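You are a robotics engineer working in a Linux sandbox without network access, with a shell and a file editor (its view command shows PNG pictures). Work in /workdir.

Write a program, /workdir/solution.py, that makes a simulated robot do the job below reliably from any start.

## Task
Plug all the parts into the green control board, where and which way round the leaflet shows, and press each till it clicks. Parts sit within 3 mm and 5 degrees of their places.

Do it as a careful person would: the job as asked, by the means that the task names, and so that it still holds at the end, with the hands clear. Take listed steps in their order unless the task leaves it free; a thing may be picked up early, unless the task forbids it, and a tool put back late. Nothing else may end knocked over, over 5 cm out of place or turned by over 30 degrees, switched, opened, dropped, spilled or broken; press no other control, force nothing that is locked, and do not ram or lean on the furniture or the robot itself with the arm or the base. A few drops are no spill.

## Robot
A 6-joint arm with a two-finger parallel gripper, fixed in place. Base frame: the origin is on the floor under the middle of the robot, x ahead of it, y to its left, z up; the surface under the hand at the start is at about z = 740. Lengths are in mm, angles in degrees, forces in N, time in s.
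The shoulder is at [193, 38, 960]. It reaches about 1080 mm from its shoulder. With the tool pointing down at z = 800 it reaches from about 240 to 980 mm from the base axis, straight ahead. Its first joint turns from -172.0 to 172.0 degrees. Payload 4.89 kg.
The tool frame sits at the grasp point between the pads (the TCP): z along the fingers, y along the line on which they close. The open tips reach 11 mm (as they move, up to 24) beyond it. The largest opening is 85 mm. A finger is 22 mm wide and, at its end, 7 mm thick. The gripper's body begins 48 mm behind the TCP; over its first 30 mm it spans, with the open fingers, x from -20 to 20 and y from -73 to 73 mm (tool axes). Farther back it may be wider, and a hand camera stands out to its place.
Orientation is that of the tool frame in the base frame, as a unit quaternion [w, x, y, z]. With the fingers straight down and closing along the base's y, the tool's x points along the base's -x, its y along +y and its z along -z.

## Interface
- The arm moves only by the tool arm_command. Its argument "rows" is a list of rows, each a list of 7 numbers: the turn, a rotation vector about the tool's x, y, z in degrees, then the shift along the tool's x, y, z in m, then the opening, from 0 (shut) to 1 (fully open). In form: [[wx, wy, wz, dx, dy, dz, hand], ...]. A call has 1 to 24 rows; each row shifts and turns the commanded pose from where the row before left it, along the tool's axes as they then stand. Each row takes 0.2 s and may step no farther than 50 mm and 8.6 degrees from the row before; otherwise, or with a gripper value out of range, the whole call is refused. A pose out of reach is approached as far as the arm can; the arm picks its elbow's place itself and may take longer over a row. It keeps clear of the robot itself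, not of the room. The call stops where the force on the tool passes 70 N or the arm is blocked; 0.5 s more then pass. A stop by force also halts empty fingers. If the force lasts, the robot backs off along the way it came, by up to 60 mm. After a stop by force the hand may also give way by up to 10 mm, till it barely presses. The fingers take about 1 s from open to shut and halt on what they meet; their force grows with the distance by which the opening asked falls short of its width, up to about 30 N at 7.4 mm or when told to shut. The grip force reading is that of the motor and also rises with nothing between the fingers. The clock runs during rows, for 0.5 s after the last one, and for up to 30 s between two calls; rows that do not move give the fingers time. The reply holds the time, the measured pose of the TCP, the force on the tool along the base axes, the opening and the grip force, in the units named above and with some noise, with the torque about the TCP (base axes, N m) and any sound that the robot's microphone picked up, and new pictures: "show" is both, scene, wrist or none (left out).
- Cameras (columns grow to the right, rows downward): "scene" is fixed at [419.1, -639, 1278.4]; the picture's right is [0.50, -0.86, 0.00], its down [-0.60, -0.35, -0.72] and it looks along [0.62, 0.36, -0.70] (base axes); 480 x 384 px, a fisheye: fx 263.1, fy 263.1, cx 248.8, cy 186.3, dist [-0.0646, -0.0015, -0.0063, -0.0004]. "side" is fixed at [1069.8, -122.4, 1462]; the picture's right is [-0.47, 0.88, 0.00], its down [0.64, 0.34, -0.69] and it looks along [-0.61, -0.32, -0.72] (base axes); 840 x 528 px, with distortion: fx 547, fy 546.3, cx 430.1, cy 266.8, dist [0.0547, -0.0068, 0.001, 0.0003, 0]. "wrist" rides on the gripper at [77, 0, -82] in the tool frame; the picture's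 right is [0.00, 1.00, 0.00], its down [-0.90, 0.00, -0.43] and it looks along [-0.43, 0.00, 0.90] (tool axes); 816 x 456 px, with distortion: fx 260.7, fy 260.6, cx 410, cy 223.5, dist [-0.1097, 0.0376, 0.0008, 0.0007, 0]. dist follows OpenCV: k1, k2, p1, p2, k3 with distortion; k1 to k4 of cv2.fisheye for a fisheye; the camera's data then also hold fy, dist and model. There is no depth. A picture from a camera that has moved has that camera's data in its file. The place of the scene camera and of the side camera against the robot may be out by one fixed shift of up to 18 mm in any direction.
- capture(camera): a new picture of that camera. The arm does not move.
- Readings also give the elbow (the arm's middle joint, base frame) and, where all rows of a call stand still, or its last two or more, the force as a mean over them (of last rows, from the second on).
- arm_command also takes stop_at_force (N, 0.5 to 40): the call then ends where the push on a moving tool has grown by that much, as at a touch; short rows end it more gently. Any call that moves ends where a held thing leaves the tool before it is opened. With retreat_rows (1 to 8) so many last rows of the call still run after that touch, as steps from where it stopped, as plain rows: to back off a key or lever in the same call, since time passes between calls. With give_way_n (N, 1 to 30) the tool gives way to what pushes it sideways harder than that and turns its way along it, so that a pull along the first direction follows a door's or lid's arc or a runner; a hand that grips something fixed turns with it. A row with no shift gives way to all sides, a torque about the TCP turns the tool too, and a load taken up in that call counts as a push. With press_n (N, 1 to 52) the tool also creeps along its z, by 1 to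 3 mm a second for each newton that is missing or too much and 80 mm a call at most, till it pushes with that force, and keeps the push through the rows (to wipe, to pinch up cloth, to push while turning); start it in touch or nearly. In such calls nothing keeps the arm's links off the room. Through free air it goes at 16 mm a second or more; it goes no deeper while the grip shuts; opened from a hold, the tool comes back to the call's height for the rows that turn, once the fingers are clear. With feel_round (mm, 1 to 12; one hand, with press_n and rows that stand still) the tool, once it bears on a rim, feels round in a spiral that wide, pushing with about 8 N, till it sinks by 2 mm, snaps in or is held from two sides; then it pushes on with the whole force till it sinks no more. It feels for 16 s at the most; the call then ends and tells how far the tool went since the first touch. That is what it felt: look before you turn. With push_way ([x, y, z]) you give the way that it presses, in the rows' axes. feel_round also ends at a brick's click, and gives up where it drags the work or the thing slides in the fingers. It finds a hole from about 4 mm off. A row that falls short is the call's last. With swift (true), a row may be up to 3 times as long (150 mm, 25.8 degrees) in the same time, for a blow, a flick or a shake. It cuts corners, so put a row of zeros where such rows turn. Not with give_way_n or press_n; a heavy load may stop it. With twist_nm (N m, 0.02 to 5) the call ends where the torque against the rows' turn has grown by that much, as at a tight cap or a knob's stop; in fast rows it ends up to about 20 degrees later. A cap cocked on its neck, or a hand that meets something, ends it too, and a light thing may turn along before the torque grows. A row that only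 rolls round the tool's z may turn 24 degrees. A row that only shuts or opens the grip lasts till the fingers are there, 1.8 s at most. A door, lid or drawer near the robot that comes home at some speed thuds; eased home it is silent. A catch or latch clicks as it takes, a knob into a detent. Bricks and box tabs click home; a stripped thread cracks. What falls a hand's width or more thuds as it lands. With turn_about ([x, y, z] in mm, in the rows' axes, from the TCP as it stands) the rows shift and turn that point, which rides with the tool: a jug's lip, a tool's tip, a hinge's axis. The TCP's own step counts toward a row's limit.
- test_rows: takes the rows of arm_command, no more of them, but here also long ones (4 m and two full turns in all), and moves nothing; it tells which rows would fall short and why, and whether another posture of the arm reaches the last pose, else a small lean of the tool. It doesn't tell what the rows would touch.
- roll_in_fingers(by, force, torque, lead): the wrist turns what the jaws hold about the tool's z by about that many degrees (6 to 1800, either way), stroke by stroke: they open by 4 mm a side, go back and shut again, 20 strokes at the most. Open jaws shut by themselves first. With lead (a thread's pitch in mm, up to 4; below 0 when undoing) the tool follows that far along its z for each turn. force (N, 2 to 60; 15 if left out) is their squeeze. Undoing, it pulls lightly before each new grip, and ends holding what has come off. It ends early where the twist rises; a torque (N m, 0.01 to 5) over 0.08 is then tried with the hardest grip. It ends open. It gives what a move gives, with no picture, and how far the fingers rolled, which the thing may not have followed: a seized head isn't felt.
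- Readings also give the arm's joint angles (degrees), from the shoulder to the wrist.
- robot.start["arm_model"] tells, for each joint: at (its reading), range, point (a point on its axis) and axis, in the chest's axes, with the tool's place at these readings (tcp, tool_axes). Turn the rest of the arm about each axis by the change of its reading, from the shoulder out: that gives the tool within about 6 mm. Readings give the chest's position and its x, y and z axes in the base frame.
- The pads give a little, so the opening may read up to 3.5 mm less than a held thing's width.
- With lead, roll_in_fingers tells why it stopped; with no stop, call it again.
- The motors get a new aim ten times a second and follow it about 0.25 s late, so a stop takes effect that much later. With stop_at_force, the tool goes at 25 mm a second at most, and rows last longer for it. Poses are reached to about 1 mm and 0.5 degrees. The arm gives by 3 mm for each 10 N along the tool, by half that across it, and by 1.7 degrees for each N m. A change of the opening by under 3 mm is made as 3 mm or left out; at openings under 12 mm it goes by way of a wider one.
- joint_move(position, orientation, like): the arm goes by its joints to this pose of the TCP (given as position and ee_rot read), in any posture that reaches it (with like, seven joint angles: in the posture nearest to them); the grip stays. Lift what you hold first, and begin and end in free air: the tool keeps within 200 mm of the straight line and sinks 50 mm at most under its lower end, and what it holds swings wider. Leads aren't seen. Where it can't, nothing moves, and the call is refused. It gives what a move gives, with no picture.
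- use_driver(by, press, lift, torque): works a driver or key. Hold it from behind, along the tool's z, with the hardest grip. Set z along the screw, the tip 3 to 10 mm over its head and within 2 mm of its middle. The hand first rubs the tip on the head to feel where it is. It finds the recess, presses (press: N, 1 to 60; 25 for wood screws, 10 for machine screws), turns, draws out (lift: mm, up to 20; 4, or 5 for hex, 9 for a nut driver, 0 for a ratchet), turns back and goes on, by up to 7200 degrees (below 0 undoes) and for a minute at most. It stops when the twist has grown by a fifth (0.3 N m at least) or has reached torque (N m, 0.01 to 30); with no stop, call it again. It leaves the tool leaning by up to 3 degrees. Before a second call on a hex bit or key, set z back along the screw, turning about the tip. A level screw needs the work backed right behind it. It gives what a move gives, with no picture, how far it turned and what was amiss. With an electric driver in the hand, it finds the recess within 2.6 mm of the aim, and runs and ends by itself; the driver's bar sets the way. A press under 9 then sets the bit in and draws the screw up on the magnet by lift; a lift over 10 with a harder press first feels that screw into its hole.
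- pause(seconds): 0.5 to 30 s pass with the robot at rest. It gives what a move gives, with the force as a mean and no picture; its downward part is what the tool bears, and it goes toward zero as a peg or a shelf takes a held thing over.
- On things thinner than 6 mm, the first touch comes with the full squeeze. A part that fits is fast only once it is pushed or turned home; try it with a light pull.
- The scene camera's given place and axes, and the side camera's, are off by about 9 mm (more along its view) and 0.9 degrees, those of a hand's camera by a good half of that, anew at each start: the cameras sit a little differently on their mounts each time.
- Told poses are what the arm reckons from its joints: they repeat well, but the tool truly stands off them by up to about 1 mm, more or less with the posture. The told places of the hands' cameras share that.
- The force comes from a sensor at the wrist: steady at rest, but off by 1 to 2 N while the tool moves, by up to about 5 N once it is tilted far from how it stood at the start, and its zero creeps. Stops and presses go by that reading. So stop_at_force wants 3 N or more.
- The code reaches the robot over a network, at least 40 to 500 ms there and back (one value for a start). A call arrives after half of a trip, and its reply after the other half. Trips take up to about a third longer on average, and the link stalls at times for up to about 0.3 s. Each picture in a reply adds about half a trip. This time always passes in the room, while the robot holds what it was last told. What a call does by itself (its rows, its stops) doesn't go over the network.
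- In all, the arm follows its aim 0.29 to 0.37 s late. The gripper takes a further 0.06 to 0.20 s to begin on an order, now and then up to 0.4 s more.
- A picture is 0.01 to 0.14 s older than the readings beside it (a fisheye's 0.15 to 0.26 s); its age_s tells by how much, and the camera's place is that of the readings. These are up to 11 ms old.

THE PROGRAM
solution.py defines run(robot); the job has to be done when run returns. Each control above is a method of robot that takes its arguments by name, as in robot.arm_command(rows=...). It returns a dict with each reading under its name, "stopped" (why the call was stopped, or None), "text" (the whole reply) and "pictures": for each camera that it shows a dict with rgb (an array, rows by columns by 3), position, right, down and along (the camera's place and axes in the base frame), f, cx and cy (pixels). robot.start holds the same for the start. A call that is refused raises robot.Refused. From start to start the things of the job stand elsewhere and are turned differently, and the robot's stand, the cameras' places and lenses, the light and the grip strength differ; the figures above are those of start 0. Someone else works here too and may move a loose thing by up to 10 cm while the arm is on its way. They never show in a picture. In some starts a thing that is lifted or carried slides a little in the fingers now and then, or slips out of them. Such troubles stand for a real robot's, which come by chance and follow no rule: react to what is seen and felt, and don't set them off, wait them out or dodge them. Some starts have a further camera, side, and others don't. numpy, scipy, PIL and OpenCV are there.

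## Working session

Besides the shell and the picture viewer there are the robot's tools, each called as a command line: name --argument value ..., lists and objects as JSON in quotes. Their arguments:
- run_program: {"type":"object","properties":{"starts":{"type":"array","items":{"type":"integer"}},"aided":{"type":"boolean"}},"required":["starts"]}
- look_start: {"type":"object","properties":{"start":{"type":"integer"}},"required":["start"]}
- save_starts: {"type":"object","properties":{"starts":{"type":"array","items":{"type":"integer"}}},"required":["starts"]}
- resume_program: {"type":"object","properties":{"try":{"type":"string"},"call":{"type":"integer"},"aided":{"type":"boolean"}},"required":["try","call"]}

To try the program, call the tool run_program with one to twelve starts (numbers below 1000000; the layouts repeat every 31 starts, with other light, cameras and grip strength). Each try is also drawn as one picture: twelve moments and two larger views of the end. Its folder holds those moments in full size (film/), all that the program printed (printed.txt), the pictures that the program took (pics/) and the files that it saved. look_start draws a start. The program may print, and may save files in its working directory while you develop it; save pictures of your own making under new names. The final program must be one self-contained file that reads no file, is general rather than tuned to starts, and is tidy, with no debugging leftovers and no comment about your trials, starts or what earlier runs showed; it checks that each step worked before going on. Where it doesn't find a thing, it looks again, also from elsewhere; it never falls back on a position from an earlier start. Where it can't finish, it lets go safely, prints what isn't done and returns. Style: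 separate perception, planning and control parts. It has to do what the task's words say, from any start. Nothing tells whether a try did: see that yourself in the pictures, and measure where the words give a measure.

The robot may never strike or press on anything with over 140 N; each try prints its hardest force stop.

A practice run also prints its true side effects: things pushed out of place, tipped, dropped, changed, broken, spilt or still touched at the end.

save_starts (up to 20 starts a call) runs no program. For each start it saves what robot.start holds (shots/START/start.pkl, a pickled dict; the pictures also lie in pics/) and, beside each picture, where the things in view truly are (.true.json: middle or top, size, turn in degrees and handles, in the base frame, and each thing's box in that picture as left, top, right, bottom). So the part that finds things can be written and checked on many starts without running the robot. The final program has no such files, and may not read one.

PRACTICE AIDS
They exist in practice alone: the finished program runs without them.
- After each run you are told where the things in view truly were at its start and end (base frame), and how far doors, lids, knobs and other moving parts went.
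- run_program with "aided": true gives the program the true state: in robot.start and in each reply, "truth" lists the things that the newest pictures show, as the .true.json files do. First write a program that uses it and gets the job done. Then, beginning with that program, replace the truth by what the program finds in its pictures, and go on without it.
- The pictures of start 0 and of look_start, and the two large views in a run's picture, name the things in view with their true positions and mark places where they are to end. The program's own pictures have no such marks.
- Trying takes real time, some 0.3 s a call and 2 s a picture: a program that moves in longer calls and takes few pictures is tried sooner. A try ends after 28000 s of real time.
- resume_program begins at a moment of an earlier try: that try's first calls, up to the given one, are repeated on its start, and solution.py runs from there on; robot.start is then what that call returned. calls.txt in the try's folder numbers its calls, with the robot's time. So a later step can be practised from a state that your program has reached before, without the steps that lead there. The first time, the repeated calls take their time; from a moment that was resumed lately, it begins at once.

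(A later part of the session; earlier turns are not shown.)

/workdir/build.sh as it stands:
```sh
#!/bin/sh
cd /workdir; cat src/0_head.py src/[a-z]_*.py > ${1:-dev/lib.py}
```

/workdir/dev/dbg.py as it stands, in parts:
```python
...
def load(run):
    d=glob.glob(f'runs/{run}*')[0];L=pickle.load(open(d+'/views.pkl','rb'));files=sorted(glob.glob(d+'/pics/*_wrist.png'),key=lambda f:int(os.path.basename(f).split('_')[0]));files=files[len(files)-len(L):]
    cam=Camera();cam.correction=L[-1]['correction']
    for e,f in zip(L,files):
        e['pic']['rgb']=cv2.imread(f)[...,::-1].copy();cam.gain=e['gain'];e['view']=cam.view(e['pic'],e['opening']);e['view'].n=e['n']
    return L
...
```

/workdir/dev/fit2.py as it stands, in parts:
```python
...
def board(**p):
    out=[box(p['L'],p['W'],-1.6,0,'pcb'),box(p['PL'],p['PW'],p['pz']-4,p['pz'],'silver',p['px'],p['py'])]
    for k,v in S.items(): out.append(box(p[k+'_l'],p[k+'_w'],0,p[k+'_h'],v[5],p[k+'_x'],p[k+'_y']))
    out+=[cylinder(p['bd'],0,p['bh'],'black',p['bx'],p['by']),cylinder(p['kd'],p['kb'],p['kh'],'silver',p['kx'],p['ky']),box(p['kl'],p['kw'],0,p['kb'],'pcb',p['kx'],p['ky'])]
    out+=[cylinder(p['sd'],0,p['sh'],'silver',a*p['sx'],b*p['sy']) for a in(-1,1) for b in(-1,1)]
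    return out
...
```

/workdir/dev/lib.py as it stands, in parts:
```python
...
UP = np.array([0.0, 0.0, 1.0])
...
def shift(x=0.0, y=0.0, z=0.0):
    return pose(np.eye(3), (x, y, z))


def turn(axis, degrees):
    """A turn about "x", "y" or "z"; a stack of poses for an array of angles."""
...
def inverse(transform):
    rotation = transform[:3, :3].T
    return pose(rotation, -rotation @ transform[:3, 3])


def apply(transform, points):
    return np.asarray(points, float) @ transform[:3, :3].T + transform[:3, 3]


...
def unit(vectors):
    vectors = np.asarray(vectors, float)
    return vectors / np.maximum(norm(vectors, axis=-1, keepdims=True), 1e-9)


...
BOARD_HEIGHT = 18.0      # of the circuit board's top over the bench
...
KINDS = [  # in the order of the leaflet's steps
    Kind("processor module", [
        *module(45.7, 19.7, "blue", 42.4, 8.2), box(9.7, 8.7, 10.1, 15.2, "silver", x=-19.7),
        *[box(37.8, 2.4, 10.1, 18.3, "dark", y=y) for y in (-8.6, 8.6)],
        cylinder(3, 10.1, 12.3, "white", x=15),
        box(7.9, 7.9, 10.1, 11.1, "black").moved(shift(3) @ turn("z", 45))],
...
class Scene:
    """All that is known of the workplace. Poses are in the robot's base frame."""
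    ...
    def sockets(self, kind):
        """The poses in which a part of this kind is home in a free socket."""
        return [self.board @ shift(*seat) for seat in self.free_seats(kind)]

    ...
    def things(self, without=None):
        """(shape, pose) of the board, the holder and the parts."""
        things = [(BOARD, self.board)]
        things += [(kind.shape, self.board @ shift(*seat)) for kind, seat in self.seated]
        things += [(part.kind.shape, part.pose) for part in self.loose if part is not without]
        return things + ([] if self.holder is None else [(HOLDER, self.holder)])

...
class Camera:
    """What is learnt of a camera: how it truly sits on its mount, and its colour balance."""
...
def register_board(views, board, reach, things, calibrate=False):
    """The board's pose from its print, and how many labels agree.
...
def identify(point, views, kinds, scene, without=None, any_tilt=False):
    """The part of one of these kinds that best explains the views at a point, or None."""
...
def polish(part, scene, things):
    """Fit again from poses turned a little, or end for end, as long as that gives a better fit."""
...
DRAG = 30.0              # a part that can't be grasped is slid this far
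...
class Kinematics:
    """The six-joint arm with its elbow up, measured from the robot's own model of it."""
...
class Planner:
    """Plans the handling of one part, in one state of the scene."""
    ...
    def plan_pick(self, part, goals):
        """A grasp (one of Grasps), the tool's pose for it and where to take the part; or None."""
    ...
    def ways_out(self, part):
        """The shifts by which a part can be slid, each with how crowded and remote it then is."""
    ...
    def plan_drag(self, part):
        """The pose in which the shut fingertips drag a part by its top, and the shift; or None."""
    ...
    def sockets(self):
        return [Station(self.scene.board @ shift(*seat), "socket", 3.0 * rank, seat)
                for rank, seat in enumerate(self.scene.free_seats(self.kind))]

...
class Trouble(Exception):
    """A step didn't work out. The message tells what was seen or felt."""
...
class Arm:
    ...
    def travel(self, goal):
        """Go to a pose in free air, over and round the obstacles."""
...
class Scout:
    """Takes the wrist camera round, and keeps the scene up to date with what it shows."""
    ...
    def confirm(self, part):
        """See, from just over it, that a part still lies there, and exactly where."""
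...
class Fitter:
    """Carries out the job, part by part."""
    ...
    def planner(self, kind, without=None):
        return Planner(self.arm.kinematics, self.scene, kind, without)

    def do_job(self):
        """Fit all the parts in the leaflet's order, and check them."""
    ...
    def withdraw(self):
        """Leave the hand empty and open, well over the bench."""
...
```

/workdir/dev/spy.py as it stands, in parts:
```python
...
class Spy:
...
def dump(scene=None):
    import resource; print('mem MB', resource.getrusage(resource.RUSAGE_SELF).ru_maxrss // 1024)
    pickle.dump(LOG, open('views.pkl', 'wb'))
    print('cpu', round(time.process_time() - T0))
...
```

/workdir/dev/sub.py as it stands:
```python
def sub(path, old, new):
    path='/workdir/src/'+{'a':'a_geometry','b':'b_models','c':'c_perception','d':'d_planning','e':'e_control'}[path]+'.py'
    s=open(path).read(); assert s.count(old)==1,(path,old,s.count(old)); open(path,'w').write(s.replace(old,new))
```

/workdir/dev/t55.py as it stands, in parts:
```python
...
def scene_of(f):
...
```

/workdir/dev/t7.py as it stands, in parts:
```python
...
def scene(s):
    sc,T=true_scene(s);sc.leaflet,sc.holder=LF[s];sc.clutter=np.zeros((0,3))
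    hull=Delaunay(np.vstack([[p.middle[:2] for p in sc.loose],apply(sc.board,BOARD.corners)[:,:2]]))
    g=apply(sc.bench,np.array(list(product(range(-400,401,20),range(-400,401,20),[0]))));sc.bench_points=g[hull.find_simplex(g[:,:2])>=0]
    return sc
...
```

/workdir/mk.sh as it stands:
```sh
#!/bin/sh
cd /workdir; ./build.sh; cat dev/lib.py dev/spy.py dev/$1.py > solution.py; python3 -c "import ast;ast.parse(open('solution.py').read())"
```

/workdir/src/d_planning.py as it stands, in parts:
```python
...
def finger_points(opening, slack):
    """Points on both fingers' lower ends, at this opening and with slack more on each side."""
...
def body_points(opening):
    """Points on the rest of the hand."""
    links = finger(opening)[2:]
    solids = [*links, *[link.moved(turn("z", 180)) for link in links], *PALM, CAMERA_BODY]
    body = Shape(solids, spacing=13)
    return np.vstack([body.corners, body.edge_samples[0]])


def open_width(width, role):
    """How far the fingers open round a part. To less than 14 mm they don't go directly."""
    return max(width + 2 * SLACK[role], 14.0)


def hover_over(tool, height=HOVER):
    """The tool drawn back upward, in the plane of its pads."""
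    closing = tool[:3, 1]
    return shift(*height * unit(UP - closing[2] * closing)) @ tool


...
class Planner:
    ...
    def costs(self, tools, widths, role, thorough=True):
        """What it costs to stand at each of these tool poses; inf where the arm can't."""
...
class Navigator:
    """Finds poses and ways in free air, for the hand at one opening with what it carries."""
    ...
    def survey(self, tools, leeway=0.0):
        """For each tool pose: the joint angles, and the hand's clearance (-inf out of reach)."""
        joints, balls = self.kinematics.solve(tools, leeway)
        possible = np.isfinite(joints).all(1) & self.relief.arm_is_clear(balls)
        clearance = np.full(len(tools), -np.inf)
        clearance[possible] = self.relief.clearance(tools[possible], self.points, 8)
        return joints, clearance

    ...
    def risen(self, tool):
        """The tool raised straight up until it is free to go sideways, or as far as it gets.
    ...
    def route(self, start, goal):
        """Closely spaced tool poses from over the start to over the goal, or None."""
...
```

```bash
cd /workdir/dev && cp src_030/d_planning.py ../src/d_planning.py && python3 - <<'E'
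from sub import sub
sub('d','''        self.points = np.vstack([finger_points(opening, 0.0)[::3], body_points(opening), load])
''','''        self.points = np.vstack([finger_points(opening, 0.0)[::3], body_points(opening), load])
        self.retreat = UP if scene.leaflet is None else unit(UP / 2 - scene.leaflet[:3, 1])
''')
sub('d','''        costs[clearance < 15] = np.inf
        return tools[costs.argmin()] if np.isfinite(costs.min()) else None
''','''        ranked = [index for index in np.argsort(costs) if clearance[index] >= 15]
        return next((tool for tool in tools[ranked[:20]] if self.route(current, tool)), None)
''')
sub('d','''        """Closely spaced tool poses from over the start to over the goal, or None."""
        ends = np.array([self.risen(start), self.risen(goal)])
        joints, clearance = self.survey(ends, 5)
''','''        """Closely spaced tool poses from over the start to over the goal; none if there is no way.

        Where it has no room to turn, the hand first backs away from the leaflet.
        """
        ends = np.array([self.risen(start), self.risen(goal)])
        for distances in product((0, 60, 140), repeat=2):
            out, back = ([shift(*step * self.retreat) @ end for step in range(0, distance + 1, 5)]
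                         for end, distance in zip(ends, distances))
            clearance = self.survey(np.array(out + back), 5)[1]
            arc = self.arc(np.array([out[-1], back[-1]]))
            if arc and clearance.min() > min(5, clearance[0] - 1, clearance[len(out)] - 1):
                return out[:-1] + arc + back[:-1][::-1]
        return []

    def arc(self, ends):
        """The poses on the lowest free arc between two poses; none if there is no such arc."""
        joints, clearance = self.survey(ends, 5)
''')
sub('d','''        if not np.isfinite(joints).all():
            return None
        shares''','''        if not np.isfinite(joints).all():
            return []
        shares''')
sub('d','''                return tools
        return None''','''                return list(tools)
        return []''')
sub('e','''        if route is None:
            raise Trouble("there is no free way for the arm")''','''        if not route:
            raise Trouble("there is no free way for the arm")''')
sub('e','''        arm.command = open_width(width, "source")
        arm.travel(hover_over(tool))
        self.scout.confirm(part)
        tool = part.pose @ from_part
        scene.tried.append(tool)
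''','''        scene.tried.append(tool)
        arm.command = open_width(width, "source")
        arm.travel(hover_over(tool))
        self.scout.confirm(part)
        tool = part.pose @ from_part
''')
E
cd .. && ./build.sh && cd dev && cat > t57.py <<'E'
from t55 import *
import time
F=pickle.load(open('/workdir/dev/routefails.pkl','rb'))
for f,cur,g,t,k in F:
    K,sc=scene_of(f);nav=Navigator(K,sc,85);t0=time.time()
    r=nav.route(cur,g)
    print(f[-17:-10],k,len(r),round(time.time()-t0,2), None if not r else (apply(inverse(sc.leaflet),r[len(r)//2][:3,3]), nav.survey(np.array(r),5)[1].min().round(1)))
E
python3 t57.py
```

```text
start62 1 149 0.07 (array([297.3, -75.3, 398.2]), np.float64(15.1))
start63 1 133 0.03 (array([270.1, -56.8,  76.7]), np.float64(17.8))
start64 2 133 0.05 (array([-286.4, -103. ,  382.1]), np.float64(7.8))
start64 0 149 0.05 (array([ 214.3, -101.6,  104.3]), np.float64(7.4))
start64 0 133 0.07 (array([ 36.9, -56.4,  82.5]), np.float64(8.8))
start65 1 133 0.05 (array([308.1, -78.9, 146.8]), np.float64(20.7))
start65 0 133 0.05 (array([289.4, -64.5, 275.2]), np.float64(16.9))
start67 1 149 0.07 (array([ 318.1, -151.7,  341.2]), np.float64(28.0))
start68 1 133 0.05 (array([ 283.3, -103.9,  318.5]), np.float64(25.8))
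start69 1 133 0.09 (array([288.6, -32. , 132. ]), np.float64(28.0))
start69 0 133 0.03 (array([ 58.2, -61.5,  90.4]), np.float64(18.3))
start70 1 133 0.04 (array([270.9, -66. , 111.8]), np.float64(15.6))
start71 1 133 0.03 (array([243.7, -63.7,  78.1]), np.float64(15.5))
start72 2 133 0.09 (array([296. , -50.2, 286.1]), np.float64(18.6))
start73 1 149 0.07 (array([ 317. , -151.4,  335.1]), np.float64(28.0))
start74 1 133 0.04 (array([270.8, -58. ,  91.6]), np.float64(17.8))
start75 2 133 0.09 (array([295.9, -50.1, 286.1]), np.float64(11.7))
start75 2 133 0.04 (array([253.8, -19.4, 159.9]), np.float64(6.7))
start76 1 133 0.04 (array([268.5, -62.8, 111.8]), np.float64(17.8))
start76 2 133 0.05 (array([233. , -56.9, 191.5]), np.float64(19.6))
start77 2 133 0.08 (array([292.4, -34.1,  90.2]), np.float64(29.1))
start78 1 133 0.09 (array([288.8, -31.6, 134.3]), np.float64(28.0))
start79 1 149 0.07 (array([ 308.6, -149.2,  314.9]), np.float64(28.0))
```

```bash
cd /workdir/dev && time python3 t55.py | awk '{n+=$2;f+=$3} END{print n,f}' && cat > t59.py <<'E'
import sys,json,pickle,types,time
sys.path.insert(0,'/workdir/dev')
import lib
from lib import *
np.set_printoptions(precision=1,suppress=True,linewidth=200)
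st=pickle.load(open('/workdir/shots/95/start.pkl','rb'))
K=Kinematics(st)
sc=Scene(); sc.board=shift(625,285,740+BOARD_HEIGHT)@turn('z',-44);sc.home=sc.board[:3,3].copy()
away=unit(np.array([829-605,479-308,0.]))
for a in (-35,55,-125,145):
    if turn('z',a)[:3,1]@away>0.8: sc.leaflet=shift(829,479,740)@turn('z',a)@shift(y=-65)
fuse=[k for k in KINDS if 'fuse' in k.name][0]
sc.seated=[(k,s) for k in KINDS if k is not fuse for s in k.seats]
sc.clutter=np.zeros((0,3));sc.bench_points=apply(sc.bench,np.array(list(product(range(-300,301,12),range(-150,150,12),[0]))))
def view(n,c):
    p=json.load(open(f'/workdir/runs/032_start95/pics/{n:03d}_wrist.json'));p['rgb']=cv2.imread(f'/workdir/runs/032_start95/pics/{n:03d}_wrist.png')[...,::-1]
    return c.view(p,85,sc)
c=Camera();vs=[view(n,c) for n in (560,562,564,566,648,650,652)]
sc.board,ag=register_board(vs,sc.board,14,sc.things(),True);print(ag,sc.board[:3,3])
vs=[view(n,c) for n in (604,606,611)]
part=identify(np.array([601,257,764.]),vs,[fuse],sc,None,True);part=polish(part,sc,sc.things())
print(part.verdict,inverse(sc.board)@part.pose)
sc.loose=[part]
pickle.dump((sc.board,sc.leaflet,part.pose),open('fuse95.pkl','wb'))
P=Planner(K,sc,fuse,part)
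print('pick',P.plan_pick(part,P.sockets()))
for d in (30,20,14,8):
    lib.DRAG=d
    t=time.time();w=list(P.ways_out(part));r=P.plan_drag(part)
    print(d,[(x@sc.board[:3,:3])[:2].round() for x,_ in w],None if r is None else (r[1]@sc.board[:3,:3],inverse(sc.board)@r[0]),time.time()-t)
E
python3 t59.py
```

```text
1566 0
61 [625.4 284.6 757.9]
Verdict(evidence=np.float64(692.5692257408989), colour=np.float64(0.5708975488784805), outline=np.float64(0.7897395884928297), score=np.float64(622.8974617247292), witnesses=3, convincing=np.True_) [[ -0.4   0.4   0.8  -5.7]
 [  0.9   0.2   0.4 -39.9]
 [ -0.    0.9  -0.5  11.9]
 [  0.    0.    0.    1. ]]
pick None
30 [array([22., 21.]), array([16., 26.]), array([ 8., 29.]), array([ 1., 30.]), array([-7., 29.]), array([-14.,  26.]), array([-21.,  22.]), array([-26.,  16.]), array([-29.,   8.]), array([-30.,   1.]), array([-29.,  -7.]), array([-26., -14.]), array([-22., -21.]), array([-16., -26.]), array([ -8., -29.]), array([ -1., -30.]), array([  7., -29.]), array([ 14., -26.]), array([ 21., -22.]), array([ 26., -16.]), array([29., -8.]), array([30., -1.]), array([29.,  7.]), array([26., 14.])] None 0.5036993026733398
20 [array([14., 14.]), array([10., 17.]), array([ 6., 19.]), array([ 0., 20.]), array([-5., 19.]), array([-10.,  18.]), array([-14.,  14.]), array([-17.,  10.]), array([-19.,   6.]), array([-20.,   0.]), array([-19.,  -5.]), array([-18., -10.]), array([-14., -14.]), array([-10., -17.]), array([ -6., -19.]), array([ -0., -20.]), array([  5., -19.]), array([ 10., -18.]), array([ 14., -14.]), array([ 17., -10.]), array([19., -6.]), array([20., -0.]), array([19.,  5.]), array([18., 10.])] (array([17.6,  9.6,  0. ]), array([[ -0. ,  -1. ,  -0. ,   1. ],
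       [ -0.9,  -0. ,   0.3, -34.3],
       [ -0.3,   0. ,  -0.9,  39.8],
       [  0. ,   0. ,   0. ,   1. ]])) 0.49370360374450684
14 [array([10., 10.]), array([ 7., 12.]), array([ 4., 13.]), array([ 0., 14.]), array([-3., 14.]), array([-7., 12.]), array([-10.,  10.]), array([-12.,   7.]), array([-13.,   4.]), array([-14.,   0.]), array([-14.,  -3.]), array([-12.,  -7.]), array([-10., -10.]), array([ -7., -12.]), array([ -4., -13.]), array([ -0., -14.]), array([  3., -14.]), array([  7., -12.]), array([ 10., -10.]), array([12., -7.]), array([13., -4.]), array([14., -0.]), array([14.,  3.]), array([12.,  7.])] (array([12.3,  6.7,  0. ]), array([[ -0. ,  -1. ,  -0. ,   1. ],
       [ -0.9,  -0. ,   0.3, -34.3],
       [ -0.3,   0. ,  -0.9,  39.8],
       [  0. ,   0. ,   0. ,   1. ]])) 0.5038561820983887
8 [array([6., 6.]), array([4., 7.]), array([2., 8.]), array([0., 8.]), array([-2.,  8.]), array([-4.,  7.]), array([-6.,  6.]), array([-7.,  4.]), array([-8.,  2.]), array([-8.,  0.]), array([-8., -2.]), array([-7., -4.]), array([-6., -6.]), array([-4., -7.]), array([-2., -8.]), array([-0., -8.]), array([ 2., -8.]), array([ 4., -7.]), array([ 6., -6.]), array([ 7., -4.]), array([ 8., -2.]), array([ 8., -0.]), array([8., 2.]), array([7., 4.])] (array([4.2, 6.8, 0. ]), array([[ -0.7,  -0.7,   0.2,   0.7],
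       [ -0.7,   0.7,   0.2, -33. ],
       [ -0.3,   0. ,  -0.9,  39.8],
       [  0. ,   0. ,   0. ,   1. ]])) 0.5152249336242676
real	0m34.885s
user	1m0.988s
sys	0m2.862s
```

```bash
cd /workdir/dev && cat m_drag.py; python3 - <<'E'
from sub import sub
sub('d','''DRAG = 30.0              # a part that can't be grasped is slid this far
''','''DRAGS = (30, 20, 10)     # a part that can't be grasped is slid as far as there is room for
''')
sub('d','''    def ways_out(self, part):
        """The shifts by which a part can be slid, each with how crowded and remote it then is."""
''','''    def ways_out(self, part, length):
        """The shifts by which a part can be slid, each with how crowded and remote it then is."""
''')
sub('d','''        for way in turn("z", np.arange(0, 360, 15))[:, :3, 0] * DRAG:''','''        for way in turn("z", np.arange(0, 360, 15))[:, :3, 0] * length:''')
sub('d','''norm(scene.board[:3, 3] + way - scene.home) > DRAG + 5)):''','''norm(scene.board[:3, 3] + way - scene.home) > BOARD_PLAY)):''')
sub('d','''crowding + max(distance - EASY_REACH, 0) / DRAG''','''crowding + max(distance - EASY_REACH, 0) / length''')
sub('d','''EASY_REACH = 800.0 ''','''BOARD_PLAY = 35.0        # the board mustn't be dragged along farther from where it stood
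EASY_REACH = 800.0 ''')
sub('d','''    def plan_drag(self, part):''','''    def plan_drag(self, part, length):''')
sub('d','''product(self.ways_out(part), (0, 5))''','''product(self.ways_out(part, length), (0, 5))''')
sub('e','''        arm = self.arm
        plan = self.planner(part.kind, part).plan_drag(part)
''','''        arm, planner = self.arm, self.planner(part.kind, part)
        plan = next(filter(None, (planner.plan_drag(part, length) for length in DRAGS)), None)
''')
E
grep -n "DRAG\b" ../src/*; sed -n 530,545p ../runs/032_start95/calls.txt; ls ../runs/032_start95/film
```

```text
def run(robot):
    robot=Spy(robot);f=Fitter(robot)
    try:
        f.scout.survey()
        for k in KINDS:
            for part in f.scout.find(k):
                a=part.pose.copy();m=part.middle
                try: f.drag(part)
                except Trouble as t: print('T',t);f.free_hand();break
                exp=part.middle;p=f.scout.study(part,[])
                print('RESULT',k.name,'expected',exp-m,'got',None if p is None else (p.middle-m,round(float(turn_between(k,a,p.pose)))))
                break
    finally: dump()
530 1146.0 s arm_command
531 1147.0 s arm_command
532 1149.4 s arm_command
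533 1152.8 s arm_command
534 1153.9 s arm_command
535 1156.2 s arm_command
536 1157.2 s arm_command
537 1159.9 s arm_command
538 1161.0 s arm_command
539 1165.1 s arm_command
540 1166.1 s arm_command
541 1169.5 s arm_command
542 1172.2 s arm_command
543 1173.3 s arm_command
544 1176.7 s arm_command
545 1177.8 s arm_command
00_0s.png
01_36s.png
02_80s.png
03_158s.png
04_235s.png
05_340s.png
06_435s.png
07_595s.png
08_816s.png
09_1061s.png
10_1181s.png
11_1313s.png
```

```bash
cd /workdir && python3 - <<'E'
import pickle,numpy as np
st=pickle.load(open('shots/95/start.pkl','rb'))
am={k:np.array(v).tolist() for k,v in st['arm_model'].items()}
open('dev/m_wedge.py','w').write(f'''
def run(robot):
    robot=Spy(robot);robot.start=dict(robot.start);robot.start['arm_model']={am!r};robot.start['chest position']={list(map(float,st['chest position']))!r}
    f=Fitter(robot)
    f.scene.seated=[(k,s) for k in KINDS if 'fuse' not in k.name for s in k.seats]
    _s=Scout.search
    Scout.search=lambda self,wanted,near,views:_s(self,[k for k in wanted if 'fuse' in k.name],near,views)
    try:
        f.do_job();f.withdraw();print('SEATED',len(f.scene.seated))
    finally: dump()
''')
E
./mk.sh m_wedge
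```

```text
(no output)
```

resume_program --try "032_start95" --call 602

```text
start 95: the program ran to its end; ended at 2014 s after 257 calls; force stops 0; side effects: none; picture: runs/034_start95/film.png
truly, at the start (base frame, mm): carrier board middle [605.0, 308.0, 759.0], turned -45.0 degrees; processor module middle [331.0, 334.0, 749.0], turned -6.0 degrees; motor driver middle [661.0, 418.0, 751.0], turned 99.0 degrees; motor driver middle [731.0, 204.0, 751.0], turned -36.0 degrees; radio module middle [461.0, 408.0, 749.0], turned -175.0 degrees; relay middle [621.0, 95.0, 748.0], turned 152.0 degrees; relay middle [698.0, 94.0, 748.0], turned -130.0 degrees; terminal block middle [367.0, 237.0, 746.0], turned -121.0 degrees; terminal block middle [505.0, 462.0, 746.0], turned 143.0 degrees; blade fuse middle [561.0, 506.0, 743.0], turned -128.0 degrees; display module middle [383.0, 390.0, 749.0], turned -36.0 degrees; buzzer middle [429.0, 359.0, 749.0], turned 145.0 degrees; distance sensor middle [566.0, 181.0, 749.0], turned -15.0 degrees; speed knob middle [585.0, 38.0, 748.0], turned -48.0 degrees; lithium cell middle [216.0, 648.0, 757.0], turned -45.0 degrees; lithium cell middle [177.0, 610.0, 757.0], turned -45.0 degrees
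truly, at the end (base frame, mm): carrier board middle [625.0, 285.0, 759.0], turned -44.0 degrees; processor module middle [614.0, 295.0, 767.0], turned -44.0 degrees; motor driver middle [681.0, 231.0, 768.0], turned -44.0 degrees; motor driver middle [654.0, 257.0, 768.0], turned -44.0 degrees; radio module middle [571.0, 336.0, 771.0], turned -43.0 degrees; relay middle [688.0, 290.0, 769.0], turned 137.0 degrees; relay middle [714.0, 265.0, 769.0], turned 136.0 degrees; terminal block middle [603.0, 372.0, 768.0], turned 137.0 degrees; terminal block middle [632.0, 344.0, 768.0], turned -44.0 degrees; blade fuse middle [601.0, 257.0, 764.0], turned -109.0 degrees; display module middle [574.0, 272.0, 767.0], turned -44.0 degrees; buzzer middle [536.0, 305.0, 766.0], turned 152.0 degrees; distance sensor middle [644.0, 203.0, 772.0], turned -44.0 degrees; speed knob middle [609.0, 236.0, 774.0], turned -82.0 degrees; parts holder middle [485.0, 223.0, 748.0], turned -49.0 degrees; control board leaflet middle [829.0, 479.0, 873.0], turned -35.0 degrees
dy blade fuse [ev 805 c 0.60 o 0.77 q 0.46 s 641] up [ 0.02 -0.89 -0.46] moved 1.21 0.00
  v82 drag [601.91 256.57 764.98] [19.32 -5.18  0.  ] 771.26 lean 10.00
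  v83 confirm [0.52 0.18 0.31 0.   0.32 0.09] [ev 696 c 0.57 o 0.76 q 0.43 s 713]
   #209 t1890.5 {'press_n': 3.0} heard=None went=None F=[0.7, 0.9, 2.8] w=0.0 :: None
  v83 dragged [19.5 -5.5  0.3] [0.7, 0.9, 2.8]
  v84 refind [-0.   -0.17 -0.25  0.  ] 10
  v86 study blade fuse [ev 663 c 0.58 o 0.67 q 0.39 s 437] up [0.07 0.74 0.67] moved 13.66 0.00
  v87 study blade fuse [ev 647 c 0.50 o 0.80 q 0.40 s 536] up [-0.01 -0.89 -0.46] moved 20.16 0.00
  v88 study blade fuse [ev 650 c 0.53 o 0.75 q 0.39 s 529] up [ 0.01 -0.89 -0.46] moved 20.31 0.00
  v88 drag [601.87 256.34 764.91] [19.32 -5.18  0.  ] 771.17 lean 20.00
  v89 confirm [ 0.1  -0.02 -0.    0.    0.07  0.01] [ev 611 c 0.53 o 0.82 q 0.44 s 622]
   #225 t1935.8 {'press_n': 3.0} heard=None went=None F=[0.7, 0.5, 3.5] w=0.0 :: None
  v89 dragged [19.4 -5.6  3.9] [0.7, 0.5, 3.5]
  v90 refind [-0.01  0.4   0.03  0.  ] 10
  v92 study blade fuse [ev 673 c 0.56 o 0.67 q 0.38 s 448] up [0.   0.79 0.62] moved 14.80 0.00
  v93 study blade fuse [ev 630 c 0.49 o 0.76 q 0.37 s 506] up [ 0.    0.89 -0.46] moved 20.23 0.00
  v94 study blade fuse [ev 624 c 0.51 o 0.76 q 0.39 s 507] up [ 0.02 -0.89 -0.45] moved 20.42 0.00
blade fuse: there is no way to grasp it
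  v96 study blade fuse [ev 838 c 0.62 o 0.82 q 0.51 s 714] up [ 0.03 -0.89 -0.45] moved 0.53 0.00
blade fuse: there is no way to grasp it
  v98 study blade fuse [ev 879 c 0.65 o 0.83 q 0.54 s 1098] up [-0.01  0.92 -0.38] moved 1.12 0.00
blade fuse: there is no way to grasp it
  v99 refind [ 0.01 -0.32  0.08  0.  ] 10
  v102 inspect processor module [ev 2614 c 0.70 o 0.66 q 0.46 s 2472]
  v102 inspect motor driver [ev 570 c 0.61 o 0.51 q 0.31 s 434]
  v102 inspect motor driver [ev 483 c 0.59 o 0.45 q 0.26 s 299]
  v102 inspect radio module [ev 1184 c 0.73 o 0.61 q 0.44 s 1044]
  v102 inspect relay [ev 1499 c 0.49 o 0.75 q 0.37 s 1034]
  v102 inspect relay [ev 1495 c 0.45 o 0.73 q 0.33 s 957]
  v102 inspect terminal block [ev 613 c 0.64 o 0.75 q 0.48 s 564]
  v102 inspect terminal block [ev 603 c 0.73 o 0.73 q 0.53 s 604]
  v102 inspect display module [ev 2100 c 0.81 o 0.78 q 0.63 s 1917]
  v102 inspect buzzer [ev 338 c 0.51 o 0.54 q 0.28 s 308]
  v102 inspect distance sensor [ev 1214 c 0.53 o 0.54 q 0.29 s 819]
  v102 inspect speed knob [ev 1884 c 0.72 o 0.89 q 0.64 s 2687]
SEATED 12
mem MB 438
cpu 143
```

```bash
cd /workdir && grep -v "inspect\|refind" runs/034_start95/printed.txt | cut -c1-170 | head -70; ls runs/034_start95/pics | sed -n 40,50p
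```

```text
  v8 calibrated 44 [-0.47  0.09 -0.16  0.36 -1.34 -2.54] [625.36 284.53 757.99]
  v8 found blade fuse [602.01 256.76 764.99] [ev 729 c 0.58 o 0.82 q 0.47 s 576]
  v10 study blade fuse [ev 714 c 0.59 o 0.81 q 0.48 s 790] up [ 0.01  0.88 -0.47] moved 0.68 0.00
  v10 drag [601.95 256.71 765.28] [19.32 -5.18  0.  ] 771.72 lean 10.00
  v11 confirm [-0.07 -0.    0.06  0.01  0.01 -0.04] [ev 662 c 0.55 o 0.76 q 0.42 s 660]
   #27 t1396.5 {'press_n': 3.0} heard=None went=None F=[0.7, 0.9, 2.9] w=0.0 :: None
  v11 dragged [19.1 -6.   0. ] [0.7, 0.9, 2.9]
  v14 study blade fuse [ev 683 c 0.53 o 0.84 q 0.44 s 711] up [-0.03  0.89 -0.45] moved 20.14 0.00
  v14 drag [601.95 256.84 764.87] [19.32 -5.18  0.  ] 771.02 lean 20.00
  v15 confirm [ 0.12  0.28  1.   -0.04  0.17 -0.03] [ev 599 c 0.53 o 0.76 q 0.40 s 558]
   #38 t1425.4 {'press_n': 3.0} heard=None went=None F=[0.1, 0.5, 3.6] w=0.0 :: None
  v15 dragged [19.9 -5.7  2.2] [0.1, 0.5, 3.6]
  v18 study blade fuse [ev 637 c 0.55 o 0.66 q 0.37 s 439] up [0.05 0.77 0.64] moved 13.45 0.00
  v19 study blade fuse [ev 594 c 0.47 o 0.74 q 0.35 s 480] up [-0.   -0.89 -0.46] moved 20.59 0.00
  v20 study blade fuse [ev 666 c 0.54 o 0.72 q 0.39 s 561] up [ 0.01 -0.89 -0.46] moved 20.63 0.00
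  v20 drag [602.11 257.12 765.13] [19.32 -5.18  0.  ] 771.34 lean 20.00
  v21 confirm [-0.09  0.18  0.84  0.02  0.09  0.01] [ev 594 c 0.54 o 0.76 q 0.40 s 560]
   #54 t1471.2 {'press_n': 3.0} heard=None went=None F=[-0.5, 0.4, 3.0] w=0.0 :: None
  v21 dragged [19.8 -5.8  2.6] [-0.5, 0.4, 3.0]
  v24 study blade fuse [ev 664 c 0.56 o 0.77 q 0.43 s 497] up [-0.07  0.73  0.68] moved 16.63 0.00
  v24 drag [607.68 255.34 759.64] [20.  0.  0.] 770.00 lean 20.00
  v25 confirm [ 3.34 -0.07 -1.48  0.06  0.71 -0.01] [ev 569 c 0.55 o 0.66 q 0.36 s 397]
   #65 t1500.7 {'press_n': 3.0} heard=None went=None F=[1.1, 0.6, 3.3] w=0.0 :: None
  v25 dragged [19.4  0.3  2.8] [1.1, 0.6, 3.3]
  v28 study blade fuse [ev 509 c 0.42 o 0.73 q 0.31 s 253] up [ 0.01 -0.8   0.6 ] moved 39.65 0.00
  v29 study blade fuse [ev 485 c 0.52 o 0.77 q 0.40 s 452] up [-0.01  0.9  -0.44] moved 44.36 0.00
  v30 study blade fuse [ev 401 c 0.49 o 0.72 q 0.35 s 309] up [-0.01  0.9  -0.44] moved 44.48 0.00
  v30 drag [601.95 256.7  765.04] [19.32 -5.18  0.  ] 770.95 lean 20.00
  v31 confirm [ 0.41  0.    0.31 -0.    0.06 -0.01] [ev 603 c 0.53 o 0.79 q 0.42 s 565]
   #80 t1543.5 {'press_n': 3.0} heard=None went=None F=[0.5, 0.7, 3.5] w=0.0 :: None
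  v31 dragged [20.3 -5.1  1.8] [0.5, 0.7, 3.5]
  v34 study blade fuse [ev 602 c 0.58 o 0.76 q 0.44 s 447] up [0.01 0.74 0.67] moved 14.36 0.00
  v34 drag [607.74 254.28 761.87] [28.98  7.76  0.  ] 771.92 lean 30.00
  v35 confirm [-0.03 -0.   -0.   -0.   -0.    0.  ] [ev 0 c 0.00 o 0.00 q 0.00 s 0]
blade fuse: the part isn't where it was seen
  v37 study blade fuse [ev 848 c 0.62 o 0.77 q 0.47 s 868] up [-0.01  0.9  -0.44] moved 26.84 0.00
  v37 drag [601.7  256.83 765.26] [30.  0.  0.] 771.25 lean 30.00
  v38 confirm [ 0.14  0.05 -0.05 -0.05  0.06 -0.  ] [ev 0 c 0.00 o 0.00 q 0.00 s 0]
blade fuse: the part isn't where it was seen
  v40 study blade fuse [ev 795 c 0.62 o 0.82 q 0.51 s 746] up [ 0.    0.91 -0.42] moved 0.50 0.00
  v40 drag [601.79 256.69 764.98] [20.  0.  0.] 770.75 lean 30.00
  v41 confirm [ 0.28  0.02  0.1   0.    0.1  -0.02] [ev 0 c 0.00 o 0.00 q 0.00 s 0]
blade fuse: the part isn't where it was seen
  v43 study blade fuse [ev 811 c 0.63 o 0.82 q 0.52 s 755] up [-0.02  0.91 -0.42] moved 0.60 0.00
blade fuse: there is no way to grasp it
  v45 study blade fuse [ev 822 c 0.61 o 0.79 q 0.48 s 686] up [-0.01  0.89 -0.46] moved 0.94 0.00
  v45 drag [601.84 256.58 764.97] [19.32 -5.18  0.  ] 771.19 lean 10.00
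  v46 confirm [-0.24 -0.24  0.19  0.03 -0.11 -0.02] [ev 689 c 0.58 o 0.75 q 0.43 s 703]
   #118 t1641.4 {'press_n': 3.0} heard=None went=None F=[0.0, 0.3, 3.1] w=0.0 :: None
  v46 dragged [19.3 -5.5  0.1] [0.0, 0.3, 3.1]
  v49 study blade fuse [ev 656 c 0.55 o 0.69 q 0.38 s 445] up [0.07 0.76 0.64] moved 13.74 0.00
  v50 study blade fuse [ev 620 c 0.52 o 0.64 q 0.33 s 341] up [0.03 0.76 0.65] moved 14.26 0.00
  v51 study blade fuse [ev 760 c 0.60 o 0.72 q 0.43 s 644] up [-0.01  0.89 -0.45] moved 20.14 0.00
blade fuse: there is no way to grasp it
  v53 study blade fuse [ev 814 c 0.61 o 0.79 q 0.49 s 791] up [-0.04  0.91 -0.41] moved 1.32 0.00
blade fuse: there is no way to grasp it
  v59 study blade fuse [ev 786 c 0.60 o 0.81 q 0.49 s 844] up [-0.01  0.9  -0.44] moved 1.78 0.00
  v59 drag [601.64 256.39 765.55] [19.32 -5.18  0.  ] 771.59 lean 10.00
  v60 confirm [ 0.38 -0.1   0.1   0.01  0.06  0.  ] [ev 703 c 0.57 o 0.77 q 0.44 s 718]
   #151 t1728.0 {'press_n': 3.0} heard=None went=None F=[0.0, 1.1, 3.2] w=0.0 :: None
  v60 dragged [20.  -6.1 -0.8] [0.0, 1.1, 3.2]
  v63 study blade fuse [ev 661 c 0.55 o 0.67 q 0.37 s 448] up [0.05 0.78 0.63] moved 14.67 0.00
  v64 study blade fuse [ev 617 c 0.52 o 0.62 q 0.32 s 334] up [0.04 0.77 0.64] moved 14.77 0.00
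  v65 study blade fuse [ev 740 c 0.58 o 0.71 q 0.41 s 609] up [-0.01  0.89 -0.45] moved 20.95 0.00
  v65 drag [601.66 256.55 765.04] [19.32 -5.18  0.  ] 771.03 lean 20.00
  v66 confirm [0.23 0.09 0.3  0.01 0.04 0.04] [ev 603 c 0.53 o 0.74 q 0.39 s 561]
   #167 t1774.0 {'press_n': 3.0} heard=None went=None F=[0.2, 0.4, 2.7] w=0.0 :: None
  v66 dragged [19.7 -5.8  2.9] [0.2, 0.4, 2.7]
  v69 study blade fuse [ev 683 c 0.56 o 0.66 q 0.37 s 468] up [0.02 0.79 0.61] moved 14.27 0.00
  v70 study blade fuse [ev 636 c 0.50 o 0.80 q 0.40 s 531] up [ 0.01 -0.89 -0.45] moved 20.36 0.00
702_wrist.png
704_wrist.json
704_wrist.png
706_wrist.json
706_wrist.png
710_wrist.json
710_wrist.png
715_wrist.json
715_wrist.png
717_wrist.json
717_wrist.png
```

```bash
cd /workdir/dev && python3 - <<'E'
from sub import sub
sub('d','''DRAGS = (30, 20, 10)     # a part that can't be grasped is slid as far as there is room for
''','''DRAG = 30.0              # a part that can't be grasped is slid this far
''')
sub('d','''    def ways_out(self, part, length):''','''    def ways_out(self, part):''')
sub('d','''[:, :3, 0] * length:''','''[:, :3, 0] * DRAG:''')
sub('d','''> BOARD_PLAY)):''','''> DRAG + 5)):''')
sub('d','''EASY_REACH, 0) / length''','''EASY_REACH, 0) / DRAG''')
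sub('d','''BOARD_PLAY = 35.0        # the board mustn't be dragged along farther from where it stood
''','')
sub('d','''    def plan_drag(self, part, length):''','''    def plan_drag(self, part):''')
sub('d','''self.ways_out(part, length)''','''self.ways_out(part)''')
sub('e','''        arm, planner = self.arm, self.planner(part.kind, part)
        plan = next(filter(None, (planner.plan_drag(part, length) for length in DRAGS)), None)
''','''        arm = self.arm
        plan = self.planner(part.kind, part).plan_drag(part)
''')
E
cd .. && python3 dev/final.py && cp solution.py dev/final_035.py && diff dev/final_030.py solution.py; md5sum solution.py
```

```text
lines 2737 over 100: 0 over 110: 0
unused def run
1875a1876
>         self.retreat = UP if scene.leaflet is None else unit(UP / 2 - scene.leaflet[:3, 1])
1907,1908c1908,1909
<         costs[clearance < 15] = np.inf
<         return tools[costs.argmin()] if np.isfinite(costs.min()) else None
---
>         ranked = [index for index in np.argsort(costs) if clearance[index] >= 15]
>         return next((tool for tool in tools[ranked[:20]] if self.route(current, tool)), None)
1926c1927,1930
<         """Closely spaced tool poses from over the start to over the goal, or None."""
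---
>         """Closely spaced tool poses from over the start to over the goal; none if there is no way.
> 
>         Where it has no room to turn, the hand first backs away from the leaflet.
>         """
1927a1932,1942
>         for distances in product((0, 60, 140), repeat=2):
>             out, back = ([shift(*step * self.retreat) @ end for step in range(0, distance + 1, 5)]
>                          for end, distance in zip(ends, distances))
>             clearance = self.survey(np.array(out + back), 5)[1]
>             arc = self.arc(np.array([out[-1], back[-1]]))
>             if arc and clearance.min() > min(5, clearance[0] - 1, clearance[len(out)] - 1):
>                 return out[:-1] + arc + back[:-1][::-1]
>         return []
> 
>     def arc(self, ends):
>         """The poses on the lowest free arc between two poses; none if there is no such arc."""
1930c1945
<             return None
---
>             return []
1944,1945c1959,1960
<                 return tools
<         return None
---
>                 return list(tools)
>         return []
2074c2089
<         if route is None:
---
>         if not route:
2543a2559
>         scene.tried.append(tool)
2548d2563
<         scene.tried.append(tool)
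44084c85d920c9dbdcdcd3a0a81cdf27  solution.py
```

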